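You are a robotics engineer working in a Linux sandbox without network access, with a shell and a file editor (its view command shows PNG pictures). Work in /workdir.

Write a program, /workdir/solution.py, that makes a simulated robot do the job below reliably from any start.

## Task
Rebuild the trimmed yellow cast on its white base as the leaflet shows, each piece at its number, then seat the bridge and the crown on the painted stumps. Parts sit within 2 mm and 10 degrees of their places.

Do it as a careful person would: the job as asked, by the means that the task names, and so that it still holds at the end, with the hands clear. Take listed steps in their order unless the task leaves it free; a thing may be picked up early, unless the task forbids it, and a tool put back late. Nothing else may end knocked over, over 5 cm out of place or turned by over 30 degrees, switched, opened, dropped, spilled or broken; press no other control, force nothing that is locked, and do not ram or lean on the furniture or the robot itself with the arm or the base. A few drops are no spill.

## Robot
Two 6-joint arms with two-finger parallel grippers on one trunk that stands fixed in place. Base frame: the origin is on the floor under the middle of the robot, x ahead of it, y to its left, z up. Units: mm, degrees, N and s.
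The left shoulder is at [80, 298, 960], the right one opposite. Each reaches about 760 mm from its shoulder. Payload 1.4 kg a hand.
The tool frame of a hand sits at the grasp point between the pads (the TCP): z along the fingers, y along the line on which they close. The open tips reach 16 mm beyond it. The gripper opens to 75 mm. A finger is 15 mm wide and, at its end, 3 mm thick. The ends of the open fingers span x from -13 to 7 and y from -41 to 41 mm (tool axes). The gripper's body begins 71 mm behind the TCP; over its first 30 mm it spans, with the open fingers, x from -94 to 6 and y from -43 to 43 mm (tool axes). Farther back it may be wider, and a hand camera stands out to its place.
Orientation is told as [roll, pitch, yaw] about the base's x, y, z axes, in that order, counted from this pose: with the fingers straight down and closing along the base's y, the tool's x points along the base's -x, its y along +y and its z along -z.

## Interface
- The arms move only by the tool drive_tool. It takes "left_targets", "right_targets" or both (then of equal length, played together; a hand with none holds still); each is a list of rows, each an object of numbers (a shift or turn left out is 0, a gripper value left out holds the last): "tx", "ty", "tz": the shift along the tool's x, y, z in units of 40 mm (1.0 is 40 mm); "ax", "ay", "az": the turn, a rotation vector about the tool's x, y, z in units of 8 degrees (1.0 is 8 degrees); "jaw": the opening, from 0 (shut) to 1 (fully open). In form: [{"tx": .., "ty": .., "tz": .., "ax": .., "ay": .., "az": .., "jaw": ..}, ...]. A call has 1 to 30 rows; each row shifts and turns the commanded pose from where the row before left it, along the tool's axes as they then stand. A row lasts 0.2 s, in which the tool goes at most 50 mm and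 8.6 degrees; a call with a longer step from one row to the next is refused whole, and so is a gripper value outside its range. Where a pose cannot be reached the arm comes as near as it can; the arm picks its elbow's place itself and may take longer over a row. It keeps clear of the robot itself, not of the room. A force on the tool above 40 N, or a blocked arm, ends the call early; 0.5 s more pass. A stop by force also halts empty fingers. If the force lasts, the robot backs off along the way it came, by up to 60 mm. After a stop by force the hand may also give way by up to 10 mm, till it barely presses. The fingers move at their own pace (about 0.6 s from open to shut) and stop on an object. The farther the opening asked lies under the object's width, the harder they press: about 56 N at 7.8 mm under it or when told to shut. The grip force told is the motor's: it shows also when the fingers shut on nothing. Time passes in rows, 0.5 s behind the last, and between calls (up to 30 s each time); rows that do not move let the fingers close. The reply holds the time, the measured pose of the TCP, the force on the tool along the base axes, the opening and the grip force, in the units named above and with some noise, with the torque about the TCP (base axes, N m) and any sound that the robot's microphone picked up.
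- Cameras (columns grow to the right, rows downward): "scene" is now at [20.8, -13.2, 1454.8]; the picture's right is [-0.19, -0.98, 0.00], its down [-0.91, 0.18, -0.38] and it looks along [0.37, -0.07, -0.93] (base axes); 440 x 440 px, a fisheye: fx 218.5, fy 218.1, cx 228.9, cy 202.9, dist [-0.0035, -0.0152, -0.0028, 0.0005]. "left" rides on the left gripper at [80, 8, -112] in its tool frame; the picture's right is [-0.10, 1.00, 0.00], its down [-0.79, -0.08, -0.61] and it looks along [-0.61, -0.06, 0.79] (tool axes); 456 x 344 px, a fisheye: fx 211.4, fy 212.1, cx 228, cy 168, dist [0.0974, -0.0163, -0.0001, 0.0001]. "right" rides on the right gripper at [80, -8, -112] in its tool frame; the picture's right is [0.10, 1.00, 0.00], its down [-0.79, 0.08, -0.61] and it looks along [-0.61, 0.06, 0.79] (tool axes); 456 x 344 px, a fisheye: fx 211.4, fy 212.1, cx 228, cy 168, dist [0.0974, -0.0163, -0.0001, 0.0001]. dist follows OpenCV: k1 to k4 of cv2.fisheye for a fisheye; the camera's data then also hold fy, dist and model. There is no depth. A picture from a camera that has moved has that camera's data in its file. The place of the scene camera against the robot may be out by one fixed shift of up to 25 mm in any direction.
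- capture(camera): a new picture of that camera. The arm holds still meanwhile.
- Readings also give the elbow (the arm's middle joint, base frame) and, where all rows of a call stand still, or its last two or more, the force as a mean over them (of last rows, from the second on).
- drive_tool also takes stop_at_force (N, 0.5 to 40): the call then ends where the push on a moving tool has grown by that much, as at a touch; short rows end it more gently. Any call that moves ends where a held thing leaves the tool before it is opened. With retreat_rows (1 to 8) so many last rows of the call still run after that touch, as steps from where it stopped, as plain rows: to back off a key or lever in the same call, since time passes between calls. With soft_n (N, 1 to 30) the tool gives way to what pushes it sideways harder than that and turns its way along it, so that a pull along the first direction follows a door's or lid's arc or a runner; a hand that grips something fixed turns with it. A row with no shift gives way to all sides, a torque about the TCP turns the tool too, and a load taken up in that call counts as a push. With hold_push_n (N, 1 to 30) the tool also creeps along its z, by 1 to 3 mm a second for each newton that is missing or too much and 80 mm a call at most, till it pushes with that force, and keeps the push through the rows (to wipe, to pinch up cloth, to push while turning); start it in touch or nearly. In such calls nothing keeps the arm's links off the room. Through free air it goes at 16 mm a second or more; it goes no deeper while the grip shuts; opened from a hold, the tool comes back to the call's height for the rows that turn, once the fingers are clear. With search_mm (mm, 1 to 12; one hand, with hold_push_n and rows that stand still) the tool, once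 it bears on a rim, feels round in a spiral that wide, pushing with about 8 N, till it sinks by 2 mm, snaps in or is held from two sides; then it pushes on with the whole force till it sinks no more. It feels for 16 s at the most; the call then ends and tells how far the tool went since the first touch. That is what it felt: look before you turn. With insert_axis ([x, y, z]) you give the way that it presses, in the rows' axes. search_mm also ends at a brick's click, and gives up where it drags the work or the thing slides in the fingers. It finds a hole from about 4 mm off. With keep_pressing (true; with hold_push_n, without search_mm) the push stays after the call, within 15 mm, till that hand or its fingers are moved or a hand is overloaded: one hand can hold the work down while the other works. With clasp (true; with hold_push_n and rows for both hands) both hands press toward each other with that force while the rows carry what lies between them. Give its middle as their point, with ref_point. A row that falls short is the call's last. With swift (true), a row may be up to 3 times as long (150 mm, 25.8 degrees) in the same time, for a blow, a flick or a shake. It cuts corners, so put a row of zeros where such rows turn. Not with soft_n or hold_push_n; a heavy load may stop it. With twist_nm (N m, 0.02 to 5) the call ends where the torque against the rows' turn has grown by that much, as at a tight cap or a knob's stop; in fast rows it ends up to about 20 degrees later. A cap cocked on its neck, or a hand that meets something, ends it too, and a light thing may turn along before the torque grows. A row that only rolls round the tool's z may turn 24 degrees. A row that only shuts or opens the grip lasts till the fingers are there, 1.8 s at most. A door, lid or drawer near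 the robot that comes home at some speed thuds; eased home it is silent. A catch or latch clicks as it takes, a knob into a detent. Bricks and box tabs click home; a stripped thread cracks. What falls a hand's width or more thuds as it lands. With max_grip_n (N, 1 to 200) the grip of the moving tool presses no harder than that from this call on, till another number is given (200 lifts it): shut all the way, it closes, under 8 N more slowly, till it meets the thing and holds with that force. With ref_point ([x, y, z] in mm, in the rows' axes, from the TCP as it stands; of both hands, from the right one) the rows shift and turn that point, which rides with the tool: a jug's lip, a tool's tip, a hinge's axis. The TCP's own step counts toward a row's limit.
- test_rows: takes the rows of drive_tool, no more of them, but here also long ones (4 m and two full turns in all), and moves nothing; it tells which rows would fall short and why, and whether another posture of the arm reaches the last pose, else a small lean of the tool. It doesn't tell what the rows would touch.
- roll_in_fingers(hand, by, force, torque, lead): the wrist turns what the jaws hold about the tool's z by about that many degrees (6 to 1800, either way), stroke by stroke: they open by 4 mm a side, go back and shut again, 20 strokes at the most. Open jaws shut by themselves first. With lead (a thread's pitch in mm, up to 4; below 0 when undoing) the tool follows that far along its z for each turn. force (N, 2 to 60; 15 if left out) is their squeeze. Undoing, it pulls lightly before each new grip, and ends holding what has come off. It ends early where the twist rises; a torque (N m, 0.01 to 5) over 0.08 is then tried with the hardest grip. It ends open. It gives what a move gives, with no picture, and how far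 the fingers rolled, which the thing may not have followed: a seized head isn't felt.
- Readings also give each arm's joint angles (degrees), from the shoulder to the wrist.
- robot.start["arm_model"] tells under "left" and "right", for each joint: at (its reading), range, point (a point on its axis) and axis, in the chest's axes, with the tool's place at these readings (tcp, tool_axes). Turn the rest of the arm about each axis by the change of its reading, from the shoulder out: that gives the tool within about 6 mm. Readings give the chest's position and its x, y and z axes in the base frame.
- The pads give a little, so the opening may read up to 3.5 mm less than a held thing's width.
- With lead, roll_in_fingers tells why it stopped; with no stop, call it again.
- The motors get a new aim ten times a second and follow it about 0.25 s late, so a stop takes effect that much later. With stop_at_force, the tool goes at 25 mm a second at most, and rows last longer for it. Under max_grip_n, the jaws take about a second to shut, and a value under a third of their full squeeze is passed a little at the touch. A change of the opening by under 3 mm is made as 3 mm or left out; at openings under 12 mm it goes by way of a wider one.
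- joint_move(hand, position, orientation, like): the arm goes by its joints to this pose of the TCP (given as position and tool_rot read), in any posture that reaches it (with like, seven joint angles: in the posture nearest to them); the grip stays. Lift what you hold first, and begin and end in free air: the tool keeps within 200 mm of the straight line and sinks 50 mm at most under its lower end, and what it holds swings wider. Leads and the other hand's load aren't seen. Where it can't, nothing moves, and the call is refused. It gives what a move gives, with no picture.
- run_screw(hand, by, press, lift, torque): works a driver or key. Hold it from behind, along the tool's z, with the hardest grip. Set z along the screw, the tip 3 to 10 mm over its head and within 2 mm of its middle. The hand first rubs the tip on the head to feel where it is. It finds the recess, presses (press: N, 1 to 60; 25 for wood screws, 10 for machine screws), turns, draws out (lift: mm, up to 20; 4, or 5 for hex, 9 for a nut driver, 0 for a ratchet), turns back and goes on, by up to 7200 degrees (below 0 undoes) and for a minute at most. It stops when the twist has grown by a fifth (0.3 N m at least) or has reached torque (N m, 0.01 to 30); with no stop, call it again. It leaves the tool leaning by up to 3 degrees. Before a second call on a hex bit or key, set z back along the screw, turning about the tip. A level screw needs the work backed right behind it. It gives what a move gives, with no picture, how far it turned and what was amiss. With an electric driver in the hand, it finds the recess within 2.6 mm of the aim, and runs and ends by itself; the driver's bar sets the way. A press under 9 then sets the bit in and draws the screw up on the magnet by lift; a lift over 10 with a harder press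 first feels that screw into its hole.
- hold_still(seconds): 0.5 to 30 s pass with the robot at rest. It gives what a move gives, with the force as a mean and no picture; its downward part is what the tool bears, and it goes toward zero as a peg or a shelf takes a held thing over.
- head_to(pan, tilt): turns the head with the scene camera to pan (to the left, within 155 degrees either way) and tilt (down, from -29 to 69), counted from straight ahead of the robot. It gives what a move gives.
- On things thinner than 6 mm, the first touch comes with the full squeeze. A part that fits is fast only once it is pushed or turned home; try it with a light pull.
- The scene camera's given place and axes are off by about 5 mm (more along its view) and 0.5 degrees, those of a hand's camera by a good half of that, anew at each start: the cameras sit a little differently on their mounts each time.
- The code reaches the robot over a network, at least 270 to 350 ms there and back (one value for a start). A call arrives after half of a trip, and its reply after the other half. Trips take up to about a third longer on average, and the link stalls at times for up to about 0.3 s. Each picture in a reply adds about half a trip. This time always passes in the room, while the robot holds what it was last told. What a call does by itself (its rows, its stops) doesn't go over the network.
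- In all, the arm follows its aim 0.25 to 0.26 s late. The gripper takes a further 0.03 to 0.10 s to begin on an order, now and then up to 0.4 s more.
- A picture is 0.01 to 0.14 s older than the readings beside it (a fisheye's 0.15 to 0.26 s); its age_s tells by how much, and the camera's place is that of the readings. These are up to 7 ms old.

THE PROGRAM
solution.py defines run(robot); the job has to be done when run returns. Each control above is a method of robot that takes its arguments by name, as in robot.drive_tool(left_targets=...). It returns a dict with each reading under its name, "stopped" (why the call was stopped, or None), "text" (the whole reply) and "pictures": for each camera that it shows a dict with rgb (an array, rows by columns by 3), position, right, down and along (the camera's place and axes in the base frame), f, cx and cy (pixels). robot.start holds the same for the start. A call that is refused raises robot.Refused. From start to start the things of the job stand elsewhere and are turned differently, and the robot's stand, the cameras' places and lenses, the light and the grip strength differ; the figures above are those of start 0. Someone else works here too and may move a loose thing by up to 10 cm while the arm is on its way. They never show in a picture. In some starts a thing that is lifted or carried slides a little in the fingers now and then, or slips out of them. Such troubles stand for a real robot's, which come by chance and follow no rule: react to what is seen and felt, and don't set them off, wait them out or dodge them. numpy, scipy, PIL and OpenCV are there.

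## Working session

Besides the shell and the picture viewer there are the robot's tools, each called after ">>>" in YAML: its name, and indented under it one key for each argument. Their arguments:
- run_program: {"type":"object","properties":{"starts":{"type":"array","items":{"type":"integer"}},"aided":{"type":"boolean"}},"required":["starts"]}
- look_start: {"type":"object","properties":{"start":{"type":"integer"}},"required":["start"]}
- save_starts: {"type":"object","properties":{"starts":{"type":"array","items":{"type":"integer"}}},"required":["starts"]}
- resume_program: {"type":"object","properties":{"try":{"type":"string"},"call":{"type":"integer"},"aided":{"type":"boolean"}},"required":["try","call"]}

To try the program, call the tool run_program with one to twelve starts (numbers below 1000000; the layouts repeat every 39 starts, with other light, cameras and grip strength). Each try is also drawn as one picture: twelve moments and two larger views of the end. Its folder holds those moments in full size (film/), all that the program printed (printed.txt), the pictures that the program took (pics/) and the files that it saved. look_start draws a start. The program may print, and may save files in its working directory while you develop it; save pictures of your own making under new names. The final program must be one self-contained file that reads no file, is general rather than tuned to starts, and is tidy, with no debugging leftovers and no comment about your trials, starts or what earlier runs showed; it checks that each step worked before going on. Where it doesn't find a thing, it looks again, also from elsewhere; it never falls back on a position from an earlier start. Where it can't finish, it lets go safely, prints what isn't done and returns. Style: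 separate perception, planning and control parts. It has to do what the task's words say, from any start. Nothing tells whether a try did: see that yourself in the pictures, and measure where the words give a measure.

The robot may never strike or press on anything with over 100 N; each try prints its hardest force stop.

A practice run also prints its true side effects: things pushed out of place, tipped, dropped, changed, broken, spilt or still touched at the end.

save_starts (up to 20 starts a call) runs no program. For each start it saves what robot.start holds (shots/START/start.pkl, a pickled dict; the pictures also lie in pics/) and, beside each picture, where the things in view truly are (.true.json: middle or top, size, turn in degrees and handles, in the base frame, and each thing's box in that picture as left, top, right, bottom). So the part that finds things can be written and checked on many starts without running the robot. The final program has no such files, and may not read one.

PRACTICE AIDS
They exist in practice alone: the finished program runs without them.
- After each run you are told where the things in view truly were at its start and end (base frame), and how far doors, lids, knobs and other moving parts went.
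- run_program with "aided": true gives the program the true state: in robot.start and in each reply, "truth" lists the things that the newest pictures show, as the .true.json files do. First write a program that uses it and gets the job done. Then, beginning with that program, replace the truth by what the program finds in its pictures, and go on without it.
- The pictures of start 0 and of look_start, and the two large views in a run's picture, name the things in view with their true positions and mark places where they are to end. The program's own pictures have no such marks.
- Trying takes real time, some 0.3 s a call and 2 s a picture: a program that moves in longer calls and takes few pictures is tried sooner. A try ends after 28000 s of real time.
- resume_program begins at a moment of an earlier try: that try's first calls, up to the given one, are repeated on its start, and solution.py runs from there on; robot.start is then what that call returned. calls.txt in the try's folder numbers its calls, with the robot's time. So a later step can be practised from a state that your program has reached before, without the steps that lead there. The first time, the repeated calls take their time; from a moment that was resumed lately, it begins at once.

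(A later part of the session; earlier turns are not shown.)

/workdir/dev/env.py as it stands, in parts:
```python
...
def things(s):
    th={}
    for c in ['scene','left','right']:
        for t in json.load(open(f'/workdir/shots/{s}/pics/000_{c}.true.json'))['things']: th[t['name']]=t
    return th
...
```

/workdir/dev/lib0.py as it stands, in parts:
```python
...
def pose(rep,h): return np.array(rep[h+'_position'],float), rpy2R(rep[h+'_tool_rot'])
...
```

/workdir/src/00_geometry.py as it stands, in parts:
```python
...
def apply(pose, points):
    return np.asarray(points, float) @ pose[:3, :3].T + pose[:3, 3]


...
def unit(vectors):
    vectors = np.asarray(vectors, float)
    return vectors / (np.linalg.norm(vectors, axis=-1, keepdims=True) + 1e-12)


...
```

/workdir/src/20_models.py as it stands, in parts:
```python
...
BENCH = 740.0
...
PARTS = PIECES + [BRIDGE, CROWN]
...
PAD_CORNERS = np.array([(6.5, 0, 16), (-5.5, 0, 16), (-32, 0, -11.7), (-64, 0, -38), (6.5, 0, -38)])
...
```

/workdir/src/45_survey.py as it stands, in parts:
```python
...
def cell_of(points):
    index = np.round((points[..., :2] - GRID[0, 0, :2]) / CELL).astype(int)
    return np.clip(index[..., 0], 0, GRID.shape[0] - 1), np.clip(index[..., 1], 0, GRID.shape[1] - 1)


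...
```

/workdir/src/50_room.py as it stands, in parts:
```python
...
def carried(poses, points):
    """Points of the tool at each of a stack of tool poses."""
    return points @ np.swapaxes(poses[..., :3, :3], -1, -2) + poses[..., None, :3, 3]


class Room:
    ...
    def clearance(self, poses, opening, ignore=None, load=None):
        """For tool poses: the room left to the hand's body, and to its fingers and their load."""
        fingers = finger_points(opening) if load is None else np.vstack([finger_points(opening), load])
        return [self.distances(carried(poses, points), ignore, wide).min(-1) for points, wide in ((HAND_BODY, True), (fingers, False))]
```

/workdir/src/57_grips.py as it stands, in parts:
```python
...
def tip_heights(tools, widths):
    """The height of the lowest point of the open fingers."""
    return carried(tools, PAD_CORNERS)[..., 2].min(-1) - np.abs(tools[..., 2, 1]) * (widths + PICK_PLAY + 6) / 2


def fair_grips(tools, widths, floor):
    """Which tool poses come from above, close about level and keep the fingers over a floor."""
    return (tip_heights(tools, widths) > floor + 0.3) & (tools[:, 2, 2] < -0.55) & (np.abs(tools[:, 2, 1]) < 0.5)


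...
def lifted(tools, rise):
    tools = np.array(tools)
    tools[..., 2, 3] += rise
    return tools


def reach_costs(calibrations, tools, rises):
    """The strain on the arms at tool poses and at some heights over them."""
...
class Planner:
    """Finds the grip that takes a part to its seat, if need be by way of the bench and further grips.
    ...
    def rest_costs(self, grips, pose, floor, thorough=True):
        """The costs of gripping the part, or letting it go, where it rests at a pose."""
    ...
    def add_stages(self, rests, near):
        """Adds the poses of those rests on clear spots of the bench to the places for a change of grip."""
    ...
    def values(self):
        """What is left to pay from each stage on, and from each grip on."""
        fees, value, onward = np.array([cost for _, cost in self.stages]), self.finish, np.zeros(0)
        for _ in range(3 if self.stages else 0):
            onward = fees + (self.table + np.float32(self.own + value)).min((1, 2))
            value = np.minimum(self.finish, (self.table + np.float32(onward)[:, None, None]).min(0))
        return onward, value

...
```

```bash
cd /workdir && cat src/75_handling.py src/80_run.py; cat dev/exp_run.py dev/harness.py dev/mk.py dev/env.py dev/t_plan.py
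```

```text
# ======================================================================================
# Control: picking parts up, putting them down and seating them.
# ======================================================================================

@dataclass
class Hold:
    """A part in a hand: its pose in the tool's frame, and the opening that was read on it."""
    arm: Arm
    part: Part
    pose: np.ndarray
    opening: float

    @property
    def load(self):
        return apply(self.pose, self.part.hull)

    @property
    def foot(self):
        """The middle of the part's lower end, in the tool's frame."""
        return apply(self.pose, (0, 0, -self.part.foot))

    def tool_for(self, pose):
        return pose @ inverse(self.pose)


class Aim:
    """Where a hole may truly be against where it is seen, given the pecks that missed it."""

    STEP = 0.25

    def __init__(self, window, doubt):
        self.places, self.window = level_grid((0, 0), 4, self.STEP, 0)[..., :2], window
        self.belief = np.exp(-0.5 * (self.places ** 2).sum(-1) / doubt ** 2)
        self.lead = np.zeros(2)

    @property
    def place(self):
        chances = ndimage.gaussian_filter(self.belief, 0.6 / self.STEP)
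        return self.places[np.unravel_index(chances.argmax(), chances.shape)]

    def missed(self, landing):
        self.lead = np.clip(0.8 * self.lead + 0.35 * np.clip(self.place - landing, -2, 2), -2, 2)
        self.belief *= 1 - 0.75 * np.exp(-(np.linalg.norm(self.places - landing, axis=-1) / self.window) ** 4)


class Handler(Workplace):
    GRIP_FORCE = 25.0

    def __init__(self, robot):
        super().__init__(robot)
        self.hold = None

    def sight(self, arm, find, reach, doubt):
        """Looks at a loose part. Returns its find, and its pose as this very view has it."""
        view = self.view(arm, find.part)
        patch = Patch(find.seen_in(view), find.part.material, find.middle, reach)
        seen, fit = refit(find, [view], [patch], 4, doubt, 5)
        shot(arm, view, 'sight', [(find.part, fit.pose)], score=seen.score, support=fit.support, d=change_between(find.pose, fit.pose)) #DEV
        if seen.score < 0.8:
            del self.room.loose[find.part]
            raise Trouble("the %s is not where it was" % find.part.name)
        self.room.loose[find.part] = seen
        return seen, fit.pose

    def feel_floor(self, arm, find, tool, opening):
        """Touches down beside a part with the open fingers, if there is room, to learn the height of what bears it."""
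        if find.floor is not None:
            tool = lifted(tool, find.floor - tip_heights(tool, opening - PICK_PLAY))
            body, tips = self.room.clearance(lifted(tool, 4), opening, find.part)
            if body > 11 and tips > 1 and arm.kinematics.margin(arm.calibration.joints_for(tool)) > 2 and arm.lower(tool):
                return float(np.clip(tip_heights(arm.tool, opening - PICK_PLAY) - find.floor + 0.3, -8, 8))
        return None

    def pick(self, find, arm, grip):
        """Takes a part with a grip and lifts it clear."""
        part, opening = find.part, grip.widths + PICK_PLAY
        tool = find.pose @ grip.poses
        rise = hover_rise(tool, part, find.pose)
        arm.jaw = opening / FULL_OPENING
        self.travel(arm, arm.calibration.joints_for(lifted(tool, rise)))
        arm.reset_command()
        planned, (find, pose) = find, self.sight(arm, find, 14, 2.5)
        if np.any(np.greater(separation(planned.pose, find.pose), (12, 15))):
            raise Trouble("the %s has been moved" % part.name)
        for _ in range(3):
            arm.slide(lifted(pose @ grip.poses, rise - 10))
            find, pose = self.sight(arm, find, 6, 2.0)
            if np.linalg.norm(arm.miss(pose @ grip.poses, PAD_MIDDLE)[:2]) < 2.5:
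                break
        off = self.feel_floor(arm, find, pose @ grip.poses, opening)
        if off is not None:
            find, pose = self.sight(arm, find.raised(off), 6, 0.5)
        arm.slide(pose @ grip.poses, 5)
        for tries in range(6):
            find, pose = self.sight(arm, find, 5, 2.0 if off is None else 0.5)
            miss = arm.miss(pose @ grip.poses, PAD_MIDDLE)
            if np.abs(miss[:3] / (1.0, 1.0, 0.6)).max() < 1 + 0.15 * tries or tries == 5:
                break
            arm.nudge(miss, PAD_MIDDLE, (1, 1, 1.5, 0.4, 0.4, 0.4))
        if np.abs(miss[:3]).max() > 2.5:
            raise Trouble("the fingers do not get to the %s" % part.name)
        slip = to_twist(shift(*-PAD_MIDDLE) @ inverse(arm.tool) @ pose @ grip.poses @ shift(*PAD_MIDDLE)) * [1, 0, 1, 0, 1, 0]
        held = shift(*PAD_MIDDLE) @ from_twist(slip) @ shift(*-PAD_MIDDLE) @ inverse(grip.poses)
        arm.set_fingers(0, 7, max_grip_n=self.GRIP_FORCE)
        say('pick', part.name, arm.hand, 'tilt', round(np.degrees(np.arcsin(tool[2, 0]))), 'off', off and round(off, 1), 'tries', tries, miss, 'w', round(grip.widths, 1), arm.opening, 'sc %.2f' % find.score) #DEV
        del self.room.loose[part]
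        if not -4 < arm.opening - grip.widths < 1.5:
            self.room.loose[part] = find
            raise Trouble("the fingers do not hold the %s as meant" % part.name)
        self.hold = Hold(arm, part, held, arm.opening)
        arm.rise(13, 4)
        arm.rise(24 - 10 * (not find.racked))
        self.watch_hold(self.view(arm))

    def watch_hold(self, view, cast=None):
        """Checks the held part in a view. Returns its pose in the tool's frame."""
        hold = self.hold
        if hold.arm.opening < hold.opening - 3.5:
            raise Trouble("the %s has left the fingers" % hold.part.name)
        bodies = [] if cast is None else [(cast_shape(tuple(self.room.seated)), cast)]
        fit, slid = track_held(in_frame(view, hold.arm.tool, bodies), hold.part, hold.pose)
        shot(hold.arm, view, 'held', [(hold.part, hold.arm.tool @ fit.pose)], cast=cast, seated=list(self.room.seated), support=fit.support, d=change_between(hold.pose, fit.pose)) #DEV
        if slid:
            say('slid', fmt(change_between(hold.pose, fit.pose))) #DEV
            hold.pose = fit.pose
        return fit.pose

    def let_go(self, play):
        """Opens the fingers by some play, and draws them up and away."""
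        hold, self.hold = self.hold, None
        hold.arm.relax()
        hold.arm.set_fingers(hold.opening + 1 + play)
        hold.arm.rise(hover_rise(hold.arm.tool, hold.part, hold.arm.tool @ hold.pose))

    def put_down(self, pose):
        """Sets the held part down on the bench at a pose."""
        hold, arm = self.hold, self.hold.arm
        self.travel(arm, arm.calibration.joints_for(lifted(hold.tool_for(pose), 28)), hold.load)
        arm.reset_command()
        hold.pose = self.watch_hold(self.view(arm))
        arm.slide(lifted(hold.tool_for(pose), 7))
        for _ in range(3):
            miss = arm.miss(lifted(hold.tool_for(pose), 7), hold.foot)
            if np.linalg.norm(miss[3:5]) > 0.6:
                arm.nudge(miss, hold.foot, (0.05, 0.05, 0.2, 1, 1, 0.1))
        tool = hold.tool_for(pose)
        if not arm.lower(make_pose(tool[:3, :3], (*arm.tool[:2, 3], tool[2, 3]))):
            raise Trouble("the %s does not meet the bench" % hold.part.name)
        find = Find(hold.part, pose).moved_to(arm.tool @ hold.pose)
        say('put', fmt(change_between(pose, arm.tool @ hold.pose))) #DEV
        self.let_go(PICK_PLAY - 2)
        self.room.loose[find.part] = find
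        self.room.map_heights()
        self.sight(arm, find, 8, 2.5)

    def watch_seat(self, base):
        """Looks at the held part and the base. Returns the base's pose as this view has it, and the part's in the tool."""
        hold, view = self.hold, self.view(self.hold.arm)
        fit = track_base(in_frame(view, np.eye(4), [(hold.part.shape, hold.arm.tool @ hold.pose)]), base, self.room.seated, (7, 4, 2, 2), (3, 0.8))
        note(kind='base', support=fit.support, evidence=fit.evidence, d=change_between(base, fit.pose)) #DEV
        if fit.support < 0.5:
            shot(hold.arm, view, 'lost', [], cast=base, seated=list(self.room.seated), support=fit.support) #DEV
            raise BaseMoved("the base is not where it was")
        return fit.pose, self.watch_hold(view, fit.pose)

    def approach_seat(self):
        """Brings the held part to just over its seat, a little away from its neighbour."""
        hold, arm, part = self.hold, self.hold.arm, self.hold.part
        aside = np.zeros(3)
        for index in np.flatnonzero([piece is part for piece in PIECES]):
            for other, cut, way in ((index - 1, index, 1), (index + 1, index + 1, -1)):
                if 0 <= other < len(PIECES) and PIECES[other] in self.room.seated:
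                    aside += 3.5 * way * arch_pose(CUTS[cut])[:3, 0]

        def tool_at(base, height):
            return hold.tool_for(base @ shift(*aside) @ part.seat @ shift(0, 0, height))

        hover = Planner.SEAT_HOVER + part.foot - part.seat[2, 3]
        self.travel(arm, arm.calibration.joints_for(tool_at(self.room.base, hover)), hold.load)
        arm.reset_command()
        base, held = self.watch_seat(self.room.base)
        for height in (part.entry + 13, part.entry + 4):
            for _ in range(3):
                before = hold.pose
                arm.slide(tool_at(base, height) @ hold.pose @ inverse(held), 6)
                base, held = self.watch_seat(base)
                miss = arm.miss(tool_at(base, height) @ hold.pose @ inverse(held), hold.foot)
                if np.linalg.norm(miss[:2]) < 2.5 and np.linalg.norm(miss[3:]) < 2 and hold.pose is before:
                    break
        return base, held

    def insert(self):
        """Pecks the held part into its seat and presses it home."""
        hold, arm, part = self.hold, self.hold.arm, self.hold.part
        base, held = self.approach_seat()
        aim, bearing, line = Aim(1.0 if part.foot else 0.7, 0.7), False, ''
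        for _ in range(20):
            goal = base @ part.seat @ shift(*(aim.place + aim.lead), part.entry) @ inverse(held)
            arm.peck(arm.miss(goal, hold.foot), hold.foot, bearing)
            base, held = self.watch_seat(base)
            offset = inverse(base @ part.seat) @ arm.tool @ held
            foot, bearing = apply(offset, (0, 0, -part.foot)) + [0, 0, part.foot], True
            line += ' %s' % foot.round(1) #DEV
            if foot[2] < part.entry - 1.8 and np.linalg.norm(foot[:2]) < 3:
                for force in (6, 11, 16):
                    arm.press(force, hold.foot)
                    base, held = self.watch_seat(base)
                    foot = (inverse(base @ part.seat) @ arm.tool @ held)[:3, 3]
                    line += ' P%s' % foot.round(1) #DEV
                    if force > 6 and foot[2] < 1.0:
                        break
                if foot[2] < 0.5 * part.entry and np.linalg.norm(foot[:2]) < 2:
                    say('in', line, fmt(to_twist(inverse(base @ part.seat) @ arm.tool @ held))[3:]) #DEV
                    self.room.base = shift(*base[:2, 3], BENCH + BASE_HEIGHT) @ turn("z", heading(base))
                    return self.let_go(RELEASE_PLAY - 1)
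                arm.relax()
                arm.rise(part.entry + 3 - foot[2], 4)
                base, held = self.watch_seat(base)
                bearing = False
            else:
                aim.missed(foot[:2])
        say('out', line) #DEV
        raise Trouble("the %s does not go in" % part.name)

    def side_view(self, part, others=()):
        """A near, low view of a part's seat, from another side than the other views."""
        seat = self.room.base @ part.seat
        point = apply(seat, (0, 0, 4))
        sides = [unit(view.camera[:3, 3] - point) for view in others]
        return self.close_view(point, lambda d: 2 * np.abs(d[..., 2] - 0.5) + 0.7 * np.maximum(0.7 + d @ seat[:3, 1], 0)
                               + sum(2 * np.maximum(d @ side - 0.5, 0) for side in sides))

    def push_home(self, part):
        """Presses on top of a part in its seat with the shut fingers."""
        room, corners = self.room, part.shape.corners
        top = np.r_[0, 0, corners[np.linalg.norm(corners[:, :2], axis=1) < 6, 2].max()]
        tools = upright_tool(*(a.ravel() for a in np.meshgrid(np.arange(0, 360, 15), np.arange(-40, 21, 8))))
        points = np.c_[np.clip(-40 * tools[:, 2, 0], -5, 6), np.zeros(len(tools)), np.full(len(tools), 16.0)]
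        tools[:, :3, 3] = apply(room.base @ part.seat, top) - np.einsum("nij,nj->ni", tools[:, :3, :3], points)
        costs = reach_costs([arm.calibration for arm in self.arms], tools, (0, 25)) + 2 * (1 + tools[:, 2, 2])
        add_crowding(room, part, costs, tools, np.zeros(len(tools)), -0.5, 2.5)
        index, best = np.unravel_index(costs.argmin(), costs.shape)
        if not np.isfinite(costs[index, best]):
            raise Trouble("no hand can press on the %s" % part.name)
        arm, tool, base = self.arms[index], inverse(room.base) @ tools[best], room.base
        arm.jaw = 0.0
        self.travel(arm, arm.calibration.joints_for(lifted(base @ tool, 25)))
        arm.reset_command()
        for height in (12, 7):
            base = track_base(self.view(arm), base, set_in_order(room.seated + [part]), (7, 4, 2, 2), (3, 0.8)).pose
            arm.slide(lifted(base @ tool, height))
        if arm.lower(base @ tool):
            arm.press(12, points[best], 0.6)
            arm.relax()
        arm.rise(25)

    def check_seat(self, part):
        """Makes sure that a part sits right, pressing it home if it is high; else it counts as loose again."""
        room, views = self.room, []
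        for tries in range(4):
            views.append(self.side_view(part, views))
            offset, score = fit_seated(views, room.base, part, room.seated)
            shot(self.active, views[-1], 'check', [(part, room.base @ part.seat @ offset)], cast=room.base, seated=list(room.seated), score=score, d=to_twist(offset)) #DEV
            say('check', fmt(to_twist(offset)), round(score, 2)) #DEV
            distance, angle = separation(np.eye(4), offset)
            if score > 0.85 and distance < 1.2 and angle < 6:
                room.seated = set_in_order(room.seated + [part])
                return
            if len(views) > 1 and tries < 3:
                if score < 0.85 or offset[2, 3] > part.entry - 1 or angle > 15:
                    break
                self.push_home(part)
                views = []
        room.seated = [other for other in room.seated if other is not part]
        if score > 0.85:
            room.loose[part] = Find(part, room.base @ part.seat @ offset, floor=None)
        raise Trouble("the %s does not sit right" % part.name)


# ======================================================================================
# The job.
# ======================================================================================

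class Job(Handler):
    def get_ready(self):
        self.overview()
        self.calibrate()
        self.survey()
        self.find_parts()

    def recover(self, trouble):
        """Draws the working hand clear after a step that went wrong, with its part if it still has it."""
        arm, hold = self.active, self.hold
        if arm is not None:
            arm.reset_command()
            if hold is not None and arm.opening < hold.opening - 3.5:
                self.hold = None
            if self.hold is None and 3 < arm.opening < 45 and arm.jaw == 0:
                arm.set_fingers(arm.opening + RELEASE_PLAY)
            lowest = apply(arm.tool, PAD_CORNERS if self.hold is None else hold.load)[:, 2].min()
            floor = BENCH + (BASE_HEIGHT + 33 if self.room.from_base(arm.tool[:3, 3] * [1, 1, 0]) < 25 else 48)
            if lowest < floor - 3:
                arm.rise(floor - lowest)
        if isinstance(trouble, BaseMoved):
            self.find_cast()
            self.room.map_heights()

    def place(self, part):
        """Takes a part to its seat, changing the grip on the way or beginning again as often as need be."""
        shunned, stuck = [], False
        for _ in range(10):
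            try:
                find = None if self.hold else self.room.loose.get(part) or self.seek(part)
                planner = Planner(part, self.room, [arm.calibration for arm in self.arms], shunned)
                if find:
                    index, grip = planner.first_grip(find)
                    shunned.append((index, grip.poses))
                    self.pick(find, self.arms[index], grip)
                hold = self.hold
                stage = planner.destination(self.arms.index(hold.arm), hold.pose, hold.opening + 1, hold.arm.tool[:3, 3], stuck)
                if stage is None:
                    stuck = True
                    self.insert()
                    stuck = False
                    return self.check_seat(part)
                stuck = False
                self.put_down(stage)
            except Trouble as trouble:
                print("Trouble:", trouble)
                stuck = stuck and self.hold is not None and not isinstance(trouble, BaseMoved)
                self.recover(trouble)
        raise Trouble("the %s could not be seated" % part.name)
def run(robot):
    robot=Proxy(robot); t0=time.process_time()
    try:
        if CK: w,=restore()
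        else:
            w=Job(robot); w.get_ready(); checkpoint('0',w)
            say([(p.name[:5],round(float(f.score),2),round(lean(f.pose)),'R'*int(f.racked)) for p,f in w.room.loose.items()])
        for k,part in enumerate(PARTS):
            if part not in w.room.seated:
                w.place(part); checkpoint(str(k+1),w)
        w.park(w.active)
    except Exception: print(traceback.format_exc()[-900:])
    finally: save_log(); say('cpu',round(time.process_time()-t0))


import pickle, sys, types, base64, zlib, time, traceback
np.set_printoptions(suppress=True, precision=2, linewidth=200)
PROXY=None; LOG=[]
def get_proxy(): return PROXY
class Proxy:
    def __init__(self, robot):
        global PROXY
        self.r=robot; self.n=0; self.start=robot.start; self.Refused=robot.Refused; PROXY=self; self.last=robot.start
        m=types.ModuleType(__name__); m.__dict__.update(globals()); sys.modules[__name__]=m
    def __reduce__(self): return (get_proxy,())
    def __getattr__(self,name):
        if name.startswith('__'): raise AttributeError(name)
        def call(**k):
            self.n+=1; self.last=getattr(self.r,name)(**k); return self.last
        return call
def checkpoint(name,*state):
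    pickle.dump((PROXY.n,pickle.dumps(state)),open('ck_%s.pkl'%name,'wb')); print('CK',name,PROXY.n)
def restore():
    n,s=pickle.loads(zlib.decompress(base64.b64decode(CK))); PROXY.n=n; return pickle.loads(s)
def note(**k): LOG.append(dict(k,call=PROXY.n))
def save_log(): pickle.dump(LOG,open('log.pkl','wb'))
def snap(arm,**k):
    p=arm.look(); note(kind='pic',hand=arm.hand,camera=p.camera,joints=p.joints,tool=arm.tool,opening=arm.opening,**k); return p
def _by_name(name): return [p for p in PARTS if p.name==name][0]
Part.__reduce__=lambda self:(_by_name,(self.name,))

def fmt(c): return (np.asarray(c)*[1,1,1,57.3,57.3,57.3]).round(1)
def say(*a): print(PROXY.n,*[re.sub(r' +',' ',str(x)).replace('[ ','[').replace(' ]',']') for x in a])
import re
def shot(arm,view,what,parts,**k):
    p=view.picture; note(kind='shot',what=what,hand=arm.hand,rgb=cv2.imencode('.png',np.uint8(np.clip(p.rgb,0,255)))[1],camera=view.camera,opening=arm.opening,tool=arm.tool,joints=arm.joints,parts=parts,focal=p.focal,centre=p.centre,dist=p.distortion,truth=PROXY.last.get('truth'),**k)
import sys,glob,base64,zlib,ast,pickle
s=''.join(open(f).read() for f in sorted(glob.glob('/workdir/src/*.py')))
if len(sys.argv)>1: s+=open('/workdir/dev/harness.py').read()
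else: s=''.join(l for l in s.splitlines(True) if not l.rstrip().endswith('#DEV'))
ck=None
for a in sys.argv[1:]:
    if a.endswith('.pkl'):
        b=open(a,'rb').read(); ck=base64.b64encode(zlib.compress(b)).decode(); print('resume at call',pickle.loads(b)[0])
    else: s+='\n'+open(a).read()
if len(sys.argv)>1: s+='\nCK=%r\n'%ck
ast.parse(s); open('/workdir/solution.py','w').write(s); print(s.count('\n'),'lines')
import glob,pickle,json,sys,time
for _f in sorted(glob.glob('/workdir/src/*.py')): exec(compile(open(_f).read(),_f,'exec'))
np.set_printoptions(suppress=True,precision=2,linewidth=200)
def loadpic(f,white=(1,1,1)):
    d=json.load(open(f[:-4]+'.json')); d['rgb']=cv2.imread(f)[...,::-1]
    return Picture(d,white)
def things(s):
    th={}
    for c in ['scene','left','right']:
        for t in json.load(open(f'/workdir/shots/{s}/pics/000_{c}.true.json'))['things']: th[t['name']]=t
    return th
def draw(view,bodies,size=360,half=None,rot=True,text='',ticks=True,centre=None):
    pic=view.picture
    uv=pic.pixels(apply(inverse(view.camera)@bodies[0][1],bodies[0][0].corners))
    c=(uv.min(0)+uv.max(0))/2 if centre is None else np.array(centre,float); half=half or max(14,np.ptp(uv,axis=0).max()*0.62); k=size/2/half; sg=-1 if rot else 1
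    g=(np.arange(size)-size/2+.5)/k*sg
    im=pic.sample(np.stack(np.meshgrid(g+c[0],g+c[1]),-1),interpolation=cv2.INTER_CUBIC)
    im=np.clip(im*235/max(1,np.percentile(im,99.5)),0,255).astype(np.uint8)[...,::-1].copy()
    to=lambda p:tuple(np.int32(((p-c)*k*sg+size/2-.5)*16))
    for sh,T in bodies:
        e=Edges(view,sh,T,2)
        if not len(e.index): continue
        gap,sure,tot=e.misses(T,0.8)
        for p,n,gp,t,f in zip(e.pixels,e.normal,gap,tot,e.faint):
            col=(255,0,255) if t<0.2 else (255,200,0) if f else (0,0,255)
            cv2.circle(im,to(p),14,col,-1,cv2.LINE_AA,4)
            if t>0.2 and ticks: cv2.line(im,to(p),to(p+n*gp*3),(0,255,0),1,cv2.LINE_AA,4)
    cv2.putText(im,text,(3,13),0,.42,(0,255,255),1,cv2.LINE_AA)
    return im
def sheet(ims,cols,out='/workdir/dev/a.png'):
    ims=list(ims)
    while len(ims)%cols: ims.append(np.zeros_like(ims[0]))
    cv2.imwrite(out,np.vstack([np.hstack(ims[i:i+cols]) for i in range(0,len(ims),cols)]))
sys.modules['<run_path>']=sys.modules['__main__']
def get_proxy(): return None
def loadck(f): return pickle.loads(pickle.load(open(f,'rb'))[1])
def loadlog(d):
    L=pickle.load(open(d+'/log.pkl','rb'))
    for e in L:
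        if e.get('kind')=='pic':
            fs=sorted(glob.glob(d+'/pics/*_%s.png'%e['hand'])); e['dir']=d
    return L
def logpic(e):
    d=json.load(open('/workdir/shots/0/pics/000_left.json')); d['rgb']=e['rgb']; p=Picture(d); p.camera=e['camera']; p.joints=e['joints']; p.opening=e['opening']; return p
def whole(p,scale=1):
    return cv2.resize(np.uint8(np.clip(p.rgb,0,255))[::-1,::-1,::-1],None,fx=scale,fy=scale,interpolation=cv2.INTER_AREA)

def note(**k): pass
def _by_name(name): return [p for p in PARTS if p.name==name][0]
exec(open('/workdir/dev/env.py').read())
w,=loadck('runs/021_start7/ck_survey.pkl'); room=w.room; th=things(7); cals=[Calibration(h) for h in('left','right')]
b=th['white cast base']; room.base=shift(*b['centre'][:2],794)@turn('z',b['yaw'])
for p in PIECES:
    t=th[p.name]; racked=t['foot_top_z'][0]>743
    rest=p.upright if t['tilt']<45 else [r for r in p.rests if abs(r[2,0])>.9][0]
    room.loose[p]=Find(p,shift(*t['centre'][:2],740+5*racked)@turn('z',t['yaw'])@rest,racked,740+14.8*racked)
room.loose[BRIDGE]=Find(BRIDGE,shift(481,68,762.3)@turn('z',-46),True,754.8); room.loose[CROWN]=Find(CROWN,shift(640,-87,762.3)@turn('z',-46),True,754.8)
room.map_heights()
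for p in PARTS:
    grips_of(p); f=room.loose[p]; t=time.time(); row=p.name
    try:
      for it in range(3):
        pl=Planner(p,room,cals); i,g=pl.first_grip(f); T=f.pose@g.poses; del room.loose[p]
        d=pl.destination(i,inverse(g.poses),g.widths,T[:3,3]); row+=' | arm%d tilt %d c%.1f'%(i,np.degrees(np.arcsin(T[2,0])),g.costs)
        if d is None: row+=' seat tilt %d'%np.degrees(np.arcsin(g.poses[2,0])); break
        row+=' stage %s lean %d tilt %d'%(d[:2,3].round(),lean(d),np.degrees(np.arcsin((d@g.poses)[2,0]))); f=room.loose[p]=Find(p,d)
    except Trouble as e: row+=str(e)
    room.seated.append(p); print(row,'%.1fs'%(time.time()-t))
```

```bash
cd /workdir && cat >> dev/env.py <<'E'
def say(*a): pass
def shot(*a,**k): pass
def fmt(c): return (np.asarray(c)*[1,1,1,57.3,57.3,57.3]).round(1)
E
cat > dev/t_p2.py <<'E'
exec(open('/workdir/dev/t_plan.py').read().split('for p in PARTS:')[0])
for p in PARTS:
    if p.name in ('short front piece','long front piece','bridge'):
        f=room.loose[p]; pl=Planner(p,room,cals); g=pl.grips
        print(p.name,len(g.costs),'finish',np.isfinite(pl.finish).sum(1),'start',np.isfinite(pl.rest_costs(g,f.pose,f.floor)).sum(1),'quick',np.isfinite(pl.rest_costs(g,f.pose,f.floor,False)).sum(1))
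        seat=room.base@p.seat; tools=seat@g.poses; hover=33+p.foot-p.seat[2,3]
        sight = unit(carried(g.poses, cals[0].mount[None, :3, 3] * [1, 0, 1])[:, 0])
        slant, tilt = np.degrees(np.arccos(np.clip([sight[:, 2], -g.poses[:, 2, 2]], -1, 1)))
        r=np.isfinite(reach_costs(cals,tools,(0,hover))).any(0); low=carried(tools, PAD_CORNERS)[..., 2].min(-1)-794
        ok=r&(tilt<=55)&(slant<=76)&(low>2.2)
        print(' reach',r.sum(),'ok',ok.sum())
        for k in np.flatnonzero(ok)[:14]:
            t=lifted(tools[k],0.3*p.entry)
            print('  tilt %.0f slant %.0f low %.1f w %.1f'%(tilt[k],slant[k],low[k],g.widths[k]),np.round(room.clearance(t,g.widths[k],p),1),np.round(room.clearance(t,g.widths[k]+9,p),1),np.round(room.clearance(lifted(tools[k],hover),g.widths[k],p),1))
    del room.loose[p]; room.seated.append(p)
E
python dev/t_p2.py
```

```text
short front piece 2131 finish [39 89] start [180 360] quick [180 382]
 reach 519 ok 145
  tilt 22 slant 50 low 3.8 w 14.3 [77.5 -0.5] [77.5  2.7] [112.5  46.6]
  tilt 22 slant 50 low 3.8 w 14.4 [77.5 -0.2] [77.5  2.9] [112.5  46.6]
  tilt 22 slant 50 low 3.8 w 14.6 [77.5  0. ] [77.5  3.3] [112.5  46.6]
  tilt 22 slant 50 low 4.8 w 14.5 [78.5  0.4] [78.5  3.8] [113.5  47.6]
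  tilt 30 slant 58 low 2.3 w 14.4 [66.4 -0.7] [66.4  2.7] [93.6 45.1]
  tilt 30 slant 57 low 3.3 w 14.3 [67.4 -0.6] [67.4  3.1] [94.6 46.1]
  tilt 30 slant 58 low 3.3 w 14.4 [67.4 -0.3] [67.4  3.5] [94.6 46.1]
  tilt 30 slant 57 low 4.3 w 14.3 [68.4  0.4] [68.4  3.8] [95.6 47.1]
  tilt 30 slant 58 low 3.3 w 14.6 [67.4  0.1] [67.4  3.9] [94.6 46.1]
  tilt 37 slant 65 low 2.9 w 14.4 [59.9 -0.2] [59.9  3.4] [83.7 45.7]
  tilt 37 slant 65 low 3.9 w 14.3 [60.3 -0.2] [60.3  3.6] [84.7 46.7]
  tilt 37 slant 65 low 2.9 w 14.6 [60.9  0. ] [60.9  3.7] [83.7 45.7]
  tilt 37 slant 65 low 3.9 w 14.4 [60.9  0.7] [60.9  4. ] [84.7 46.7]
  tilt 37 slant 65 low 3.9 w 14.6 [61.9  1. ] [61.9  4.4] [84.7 46.7]
long front piece 1761 finish [58 60] start [0 0] quick [ 12 294]
 reach 390 ok 87
  tilt 45 slant 74 low 4.6 w 14.7 [58.4  1.7] [58.4  3.1] [77.  47.4]
  tilt 45 slant 73 low 5.6 w 14.3 [59.4  2.7] [59.4  3.7] [78.  48.4]
  tilt 45 slant 12 low 3.1 w 15.3 [43.5 -2.6] [43.5 -1.5] [59.8 45. ]
  tilt 45 slant 11 low 3.1 w 15.8 [43.5 -2.6] [43.5 -1.9] [59.8 45. ]
  tilt 45 slant 11 low 4.1 w 15.4 [44.5 -2.8] [44.5 -2.4] [60.8 46. ]
  tilt 37 slant 66 low 5.9 w 14.3 [62.3  2.7] [62.3  4.9] [86.7 48.7]
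  tilt 37 slant 6 low 3.5 w 15.4 [47.8 -3.2] [47.8 -3.2] [71.6 45.5]
  tilt 37 slant 6 low 3.5 w 15.7 [46.7 -3.1] [46.7 -3.2] [71.6 45.5]
  tilt 37 slant 5 low 4.5 w 15.7 [45.7 -2.9] [45.7 -2.9] [72.1 46.5]
  tilt 30 slant 60 low 4.3 w 14.9 [68.4  1.7] [68.4  4.3] [95.6 47.1]
  tilt 30 slant 60 low 5.3 w 14.7 [69.4  2.3] [69.4  4.2] [96.6 48.1]
  tilt 30 slant 59 low 6.3 w 14.3 [70.4  3.2] [70.4  4.6] [97.6 49.1]
  tilt 30 slant 1 low 3.8 w 15.7 [54.5 -2.4] [54.5 -2. ] [77.7 46. ]
  tilt 30 slant 1 low 4.8 w 15.7 [55.5 -1.7] [55.5 -0.8] [78.7 47. ]
bridge 2997 finish [104 132] start [302  30] quick [302  30]
 reach 595 ok 204
  tilt 30 slant 58 low 14.6 w 10.3 [70.8  2.2] [70.8  5.5] [82.8 16.4]
  tilt 30 slant 58 low 15.6 w 10.2 [71.8  2.3] [71.8  6.2] [83.8 17.4]
  tilt 30 slant 59 low 15.6 w 10.8 [72.6  3. ] [72.6  5.9] [83.8 17.4]
  tilt 30 slant 60 low 15.6 w 10.7 [74.6  2.2] [74.6  6. ] [85.5 17.4]
  tilt 30 slant 60 low 15.6 w 10.6 [75.6  1.7] [75.6  5.6] [86.5 16.6]
  tilt 37 slant 66 low 15.2 w 10.3 [62.3  2.1] [62.3  6.1] [72.9 17. ]
  tilt 37 slant 67 low 15.2 w 10.9 [67.7  3.4] [67.7  6.2] [77.8 17. ]
  tilt 37 slant 66 low 16.2 w 10.7 [67.7  3.5] [67.7  6.2] [77.8 18. ]
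  tilt 37 slant 67 low 16.2 w 10.5 [70.7  2.1] [70.7  5.7] [80.8 17.7]
  tilt 37 slant 68 low 16.2 w 8.3 [71.  1.] [71.   2.9] [81.6 15.3]
  tilt 37 slant 67 low 17.2 w 8.1 [72.   1.6] [72.   3.3] [82.6 16.3]
  tilt 37 slant 68 low 15.2 w 8.8 [70.  -0.4] [70.   1.9] [80.6 14.3]
  tilt 37 slant 68 low 15.2 w 8.3 [70.  -0.9] [70.   1.4] [80.6 14.3]
  tilt 45 slant 73 low 14.9 w 10.4 [55.8  2.3] [55.8  5.9] [64.7 16.7]
```

```bash
cd /workdir && cat > dev/t_p2.py <<'E'
exec(open('/workdir/dev/t_plan.py').read().split('for p in PARTS:')[0])
for p in PARTS:
    if p.name in ('short front piece','long front piece','bridge'):
        f=room.loose[p]; pl=Planner(p,room,cals); g=pl.grips
        st=pl.rest_costs(g,f.pose,f.floor)
        print(p.name,f.racked,f.pose[:3,3],'direct',np.isfinite(st+pl.finish).sum(1))
        pl.add_stages(p.rests[:1],f.middle)
        T=np.isfinite(pl.table); print(' stages',T.shape,'spots',np.unique([s[0][:2,3].round(-1) for s in pl.stages],axis=0).tolist())
        print(' fair upright',fair_grips(p.upright@g.poses,g.widths,0).sum(),'from start',(T&np.isfinite(st)).any((1,2)).sum(),'to finish',(T&np.isfinite(pl.finish)).any((1,2)).sum(),'both',((T&np.isfinite(st)).any((1,2))&(T&np.isfinite(pl.finish)).any((1,2))).sum())
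        for k in np.flatnonzero((T&np.isfinite(st)).any((1,2))&(T&np.isfinite(pl.finish)).any((1,2)))[:5]:
            c=pl.rest_costs(g,pl.stages[k][0],BENCH); print('   ',k,np.isfinite(c).sum(),np.isfinite(c+st).sum(),np.isfinite(c+pl.finish).sum())
        if not np.isfinite(st).any():
            q=np.isfinite(pl.rest_costs(g,f.pose,f.floor,False)).any(0); tools=f.pose@g.poses
            for k in np.flatnonzero(q)[::20]:
                tips=tip_heights(tools[k],g.widths[k])-f.floor
                print('    tips %.1f'%tips,np.round(room.clearance(lifted(tools[k],max(4-tips,0)),g.widths[k]+14,p),1),np.round(room.clearance(lifted(tools[k],30),g.widths[k]+14,p),1))
    del room.loose[p]; room.seated.append(p)
E
python dev/t_p2.py
```

```text
short front piece True [413.91  28.4  754.8 ] direct [25 44]
 stages (162, 2, 2131) spots [[300.0, -30.0], [340.0, 20.0], [350.0, -90.0], [360.0, -90.0], [410.0, -110.0], [410.0, 90.0], [420.0, 90.0], [430.0, -170.0], [430.0, -160.0], [450.0, -80.0], [450.0, -70.0], [500.0, 140.0], [530.0, 190.0]]
 fair upright 933 from start 155 to finish 152 both 150
    0 521 279 29
    1 562 241 28
    2 431 186 4
    3 433 177 4
    4 490 153 12
long front piece False [ 482.86 -178.95  749.8 ] direct [0 0]
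 stages (162, 2, 1761) spots [[300.0, -30.0], [300.0, -20.0], [340.0, 20.0], [350.0, -100.0], [350.0, -90.0], [360.0, -100.0], [360.0, -90.0], [410.0, -110.0], [410.0, 80.0], [410.0, 90.0], [420.0, 80.0], [420.0, 90.0], [450.0, -150.0], [450.0, -140.0], [450.0, -80.0], [450.0, -70.0], [460.0, -150.0], [460.0, -140.0], [500.0, 140.0], [530.0, 190.0]]
 fair upright 838 from start 0 to finish 132 both 0
    tips 15.2 [  8.  -16.7] [38.  13.3]
    tips 4.1 [ 42. -26.] [72.  4.]
    tips 10.0 [ 62.3 -22.3] [89.7  7.7]
    tips 2.7 [ 27.3 -30. ] [56.  -1.3]
    tips 1.3 [ 42.2 -28. ] [69.4 -0.7]
    tips 10.1 [ 61.7 -24. ] [81.8  6. ]
    tips 14.7 [ 38.  -19.3] [68.  10.7]
    tips 14.0 [ 66.3 -20. ] [82.8 10. ]
    tips 14.1 [ 65.7 -20. ] [71.1 10. ]
    tips 3.1 [ 21.6 -30. ] [50.7 -0.9]
    tips 8.0 [ 60.3 -26. ] [79.  4.]
    tips 1.1 [ 57.8 -29.8] [58.1 -2.7]
    tips 11.7 [ 23.  -17.6] [53.  12.4]
    tips 9.3 [ 55.1 -21.8] [85.1  8.2]
    tips 11.0 [ 56.4 -20. ] [79.8 10. ]
bridge True [481.   68.  762.3] direct [0 0]
 stages (162, 2, 2997) spots [[300.0, -30.0], [350.0, -90.0], [360.0, -90.0], [370.0, 50.0], [410.0, -110.0], [410.0, 90.0], [420.0, 90.0], [450.0, -150.0], [450.0, -140.0], [450.0, -80.0], [450.0, -70.0], [460.0, -140.0], [500.0, 140.0], [540.0, -240.0], [540.0, -230.0], [550.0, -230.0]]
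 fair upright 772 from start 126 to finish 133 both 97
    3 326 14 5
    4 355 0 35
    5 434 0 73
    6 554 0 162
    10 477 6 226
```

```bash
cd /workdir && python dev/t_plan.py; python - <<'E'
exec(open('/workdir/dev/env.py').read())
for s in (7,5):
    for n,t in things(s).items(): print(s,n,{k:v for k,v in t.items() if k in('centre','size','yaw','tilt','foot_top_z')})
E
```

```text
red die | arm0 tilt -29 c0.2 seat tilt -29 0.1s
gap piece | arm0 tilt -37 c0.9 seat tilt -37 0.1s
blue die | arm1 tilt 0 c-0.1 stage [451. -75.] lean 0 tilt 0 | arm1 tilt -22 c0.7 seat tilt -22 0.5s
short front piece | arm1 tilt -22 c1.1 seat tilt -22 0.1s
long front pieceno grip takes the long front piece to its seat 1.6s
green die | arm1 tilt -29 c0.8 seat tilt -29 0.1s
molar piece | arm1 tilt -6 c0.3 stage [458. -82.] lean 90 tilt -6 | arm0 tilt -45 c0.7 stage [415.  87.] lean 0 tilt 45 | arm1 tilt -29 c0.6 seat tilt -29 3.1s
bridge | arm0 tilt -7 c0.4 stage [416.  87.] lean 0 tilt -7 | arm0 tilt 14 c-0.0 seat tilt 14 1.5s
crown | arm1 tilt -37 c0.0 stage [451. -75.] lean 0 tilt -37 | arm1 tilt -22 c0.3 seat tilt -22 0.5s
7 white cast base {'centre': [542.0, 2.0, 767.0], 'size': [100.0, 100.0, 54.0], 'yaw': -66.0, 'tilt': 0, 'foot_top_z': [740.0, 794.0]}
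7 red die {'centre': [504.0, -100.0, 754.0], 'size': [10.0, 14.0, 28.0], 'yaw': -145.0, 'tilt': 0, 'foot_top_z': [740.0, 768.0]}
7 gap piece {'centre': [504.0, 111.0, 751.0], 'size': [11.0, 14.0, 22.0], 'yaw': 125.0, 'tilt': 0, 'foot_top_z': [740.0, 762.0]}
7 blue die {'centre': [454.0, -101.0, 754.0], 'size': [8.0, 14.0, 28.0], 'yaw': -40.0, 'tilt': 0, 'foot_top_z': [740.0, 768.0]}
7 short front piece {'centre': [415.0, 29.0, 760.0], 'size': [31.0, 16.0, 31.0], 'yaw': -46.0, 'tilt': 0, 'foot_top_z': [745.0, 776.0]}
7 long front piece {'centre': [482.0, -177.0, 755.0], 'size': [38.0, 18.0, 31.0], 'yaw': 9.0, 'tilt': 0, 'foot_top_z': [740.0, 771.0]}
7 green die {'centre': [357.0, 71.0, 754.0], 'size': [11.0, 14.0, 28.0], 'yaw': 118.0, 'tilt': 0, 'foot_top_z': [740.0, 768.0]}
7 molar piece {'centre': [555.0, -258.0, 745.0], 'size': [10.0, 14.0, 31.0], 'yaw': -115.0, 'tilt': 90, 'foot_top_z': [740.0, 750.0]}
7 porcelain bridge {'centre': [469.0, 83.0, 766.0], 'size': [28.0, 11.0, 9.0], 'yaw': -46.0, 'tilt': 0, 'foot_top_z': [762.0, 771.0]}
7 wooden die rack {'centre': [415.0, 29.0, 753.0], 'size': [48.0, 190.0, 27.0], 'yaw': -46.0, 'tilt': 0, 'foot_top_z': [740.0, 767.0]}
5 white cast base {'centre': [467.0, 113.0, 767.0], 'size': [100.0, 100.0, 54.0], 'yaw': -132.0, 'tilt': 0, 'foot_top_z': [740.0, 794.0]}
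5 red die {'centre': [252.0, 52.0, 754.0], 'size': [10.0, 14.0, 28.0], 'yaw': -119.0, 'tilt': 0, 'foot_top_z': [740.0, 768.0]}
5 gap piece {'centre': [420.0, 264.0, 751.0], 'size': [11.0, 14.0, 22.0], 'yaw': 113.0, 'tilt': 0, 'foot_top_z': [740.0, 762.0]}
5 blue die {'centre': [467.0, 228.0, 754.0], 'size': [8.0, 14.0, 28.0], 'yaw': 32.0, 'tilt': 0, 'foot_top_z': [740.0, 768.0]}
5 short front piece {'centre': [358.0, 145.0, 760.0], 'size': [31.0, 16.0, 31.0], 'yaw': -45.0, 'tilt': 0, 'foot_top_z': [745.0, 776.0]}
5 long front piece {'centre': [535.0, -156.0, 755.0], 'size': [38.0, 18.0, 31.0], 'yaw': 154.0, 'tilt': 0, 'foot_top_z': [740.0, 771.0]}
5 green die {'centre': [378.0, 60.0, 754.0], 'size': [11.0, 14.0, 28.0], 'yaw': 174.0, 'tilt': 0, 'foot_top_z': [740.0, 768.0]}
5 molar piece {'centre': [447.0, 14.0, 745.0], 'size': [10.0, 14.0, 31.0], 'yaw': 144.0, 'tilt': 90, 'foot_top_z': [740.0, 750.0]}
5 porcelain bridge {'centre': [410.0, 200.0, 766.0], 'size': [28.0, 11.0, 9.0], 'yaw': -45.0, 'tilt': 0, 'foot_top_z': [762.0, 771.0]}
5 wooden die rack {'centre': [357.0, 145.0, 753.0], 'size': [48.0, 190.0, 27.0], 'yaw': -45.0, 'tilt': 0, 'foot_top_z': [740.0, 767.0]}
5 cast leaflet {'centre': [707.0, 167.0, 873.0], 'size': [420.0, 193.0, 265.0], 'yaw': -44.0, 'tilt': 0, 'foot_top_z': [740.0, 1005.0]}
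```

```bash
cd /workdir && cat dev/vs.py; cat > dev/t.py <<'E'
exec(open('/workdir/dev/t_plan.py').read().split('for p in PARTS:')[0])
H=room.heights; im=cv2.applyColorMap(np.uint8(H*4.3),cv2.COLORMAP_VIRIDIS)
for f in room.loose.values():
    i,j=cell_of(apply(f.pose,f.part.hull)); im[i,j]=(0,0,255)
im=im[::-1,::-1][20:220,50:310]
a=cv2.resize(im,None,fx=3,fy=3,interpolation=cv2.INTER_NEAREST)
b=cv2.imread('shots/7/pics/000_scene.png'); b=cv2.resize(b[60:360,60:400],(680,600))
cv2.imwrite('dev/a.png',np.hstack([a,b]))
E
python dev/t.py
```

```text
exec(open('/workdir/dev/env.py').read())
def show_survey(w,spots=(),k=2):
    s=w.room.survey; H=w.room.heights
    im=cv2.applyColorMap(np.uint8(H*4),cv2.COLORMAP_JET); im[w.room.open_bench&(H==0)]=(60,60,60)
    im=cv2.resize(im,None,fx=k,fy=k,interpolation=cv2.INTER_NEAREST)
    to=lambda p:tuple(np.int32((np.array(p[:2])-GRID[0,0,:2])[::-1]/CELL*k+k/2))
    for m,p in spots: cv2.circle(im,to(p),7,(0,255,255) if m=='yellow' else (255,255,255),1)
    cv2.circle(im,to(w.room.base[:3,3]),int(50/CELL*k),(255,255,255),1)
    cv2.line(im,to(apply(w.room.leaflet,(-210,0,0))),to(apply(w.room.leaflet,(210,0,0))),(255,255,255),2)
    for p,f in w.room.loose.items(): cv2.fillConvexPoly(im,cv2.convexHull(np.array([to(q) for q in apply(f.pose,p.hull)])),(255,0,255))
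    return im[::-1,::-1].copy()
if __name__=='__main__':
  ims=[]
  for d in sys.argv[1:]:
    L=pickle.load(open(d+'/log.pkl','rb'))
    try: w,=loadck(d+'/ck_found.pkl')
    except: w,=loadck(d+'/ck_survey.pkl'); w.room.map_heights()
    sp=[e for e in L if e['kind']=='spots'][0]['spots']; ims.append(show_survey(w,sp)[60:-30,110:-110])
    print(d,len(sp),[a.calibration.white for a in w.arms])
    for e in L:
        if e['kind']=='examine': print(' ',e['call'],e['count'],e['point'].round(),int(e['racked']),[(n[:5],round(s,2),round(lean(P)),round(heading(P))) for n,P,s in e['finds'][:3]])
  sheet(ims,min(3,len(ims)))
```

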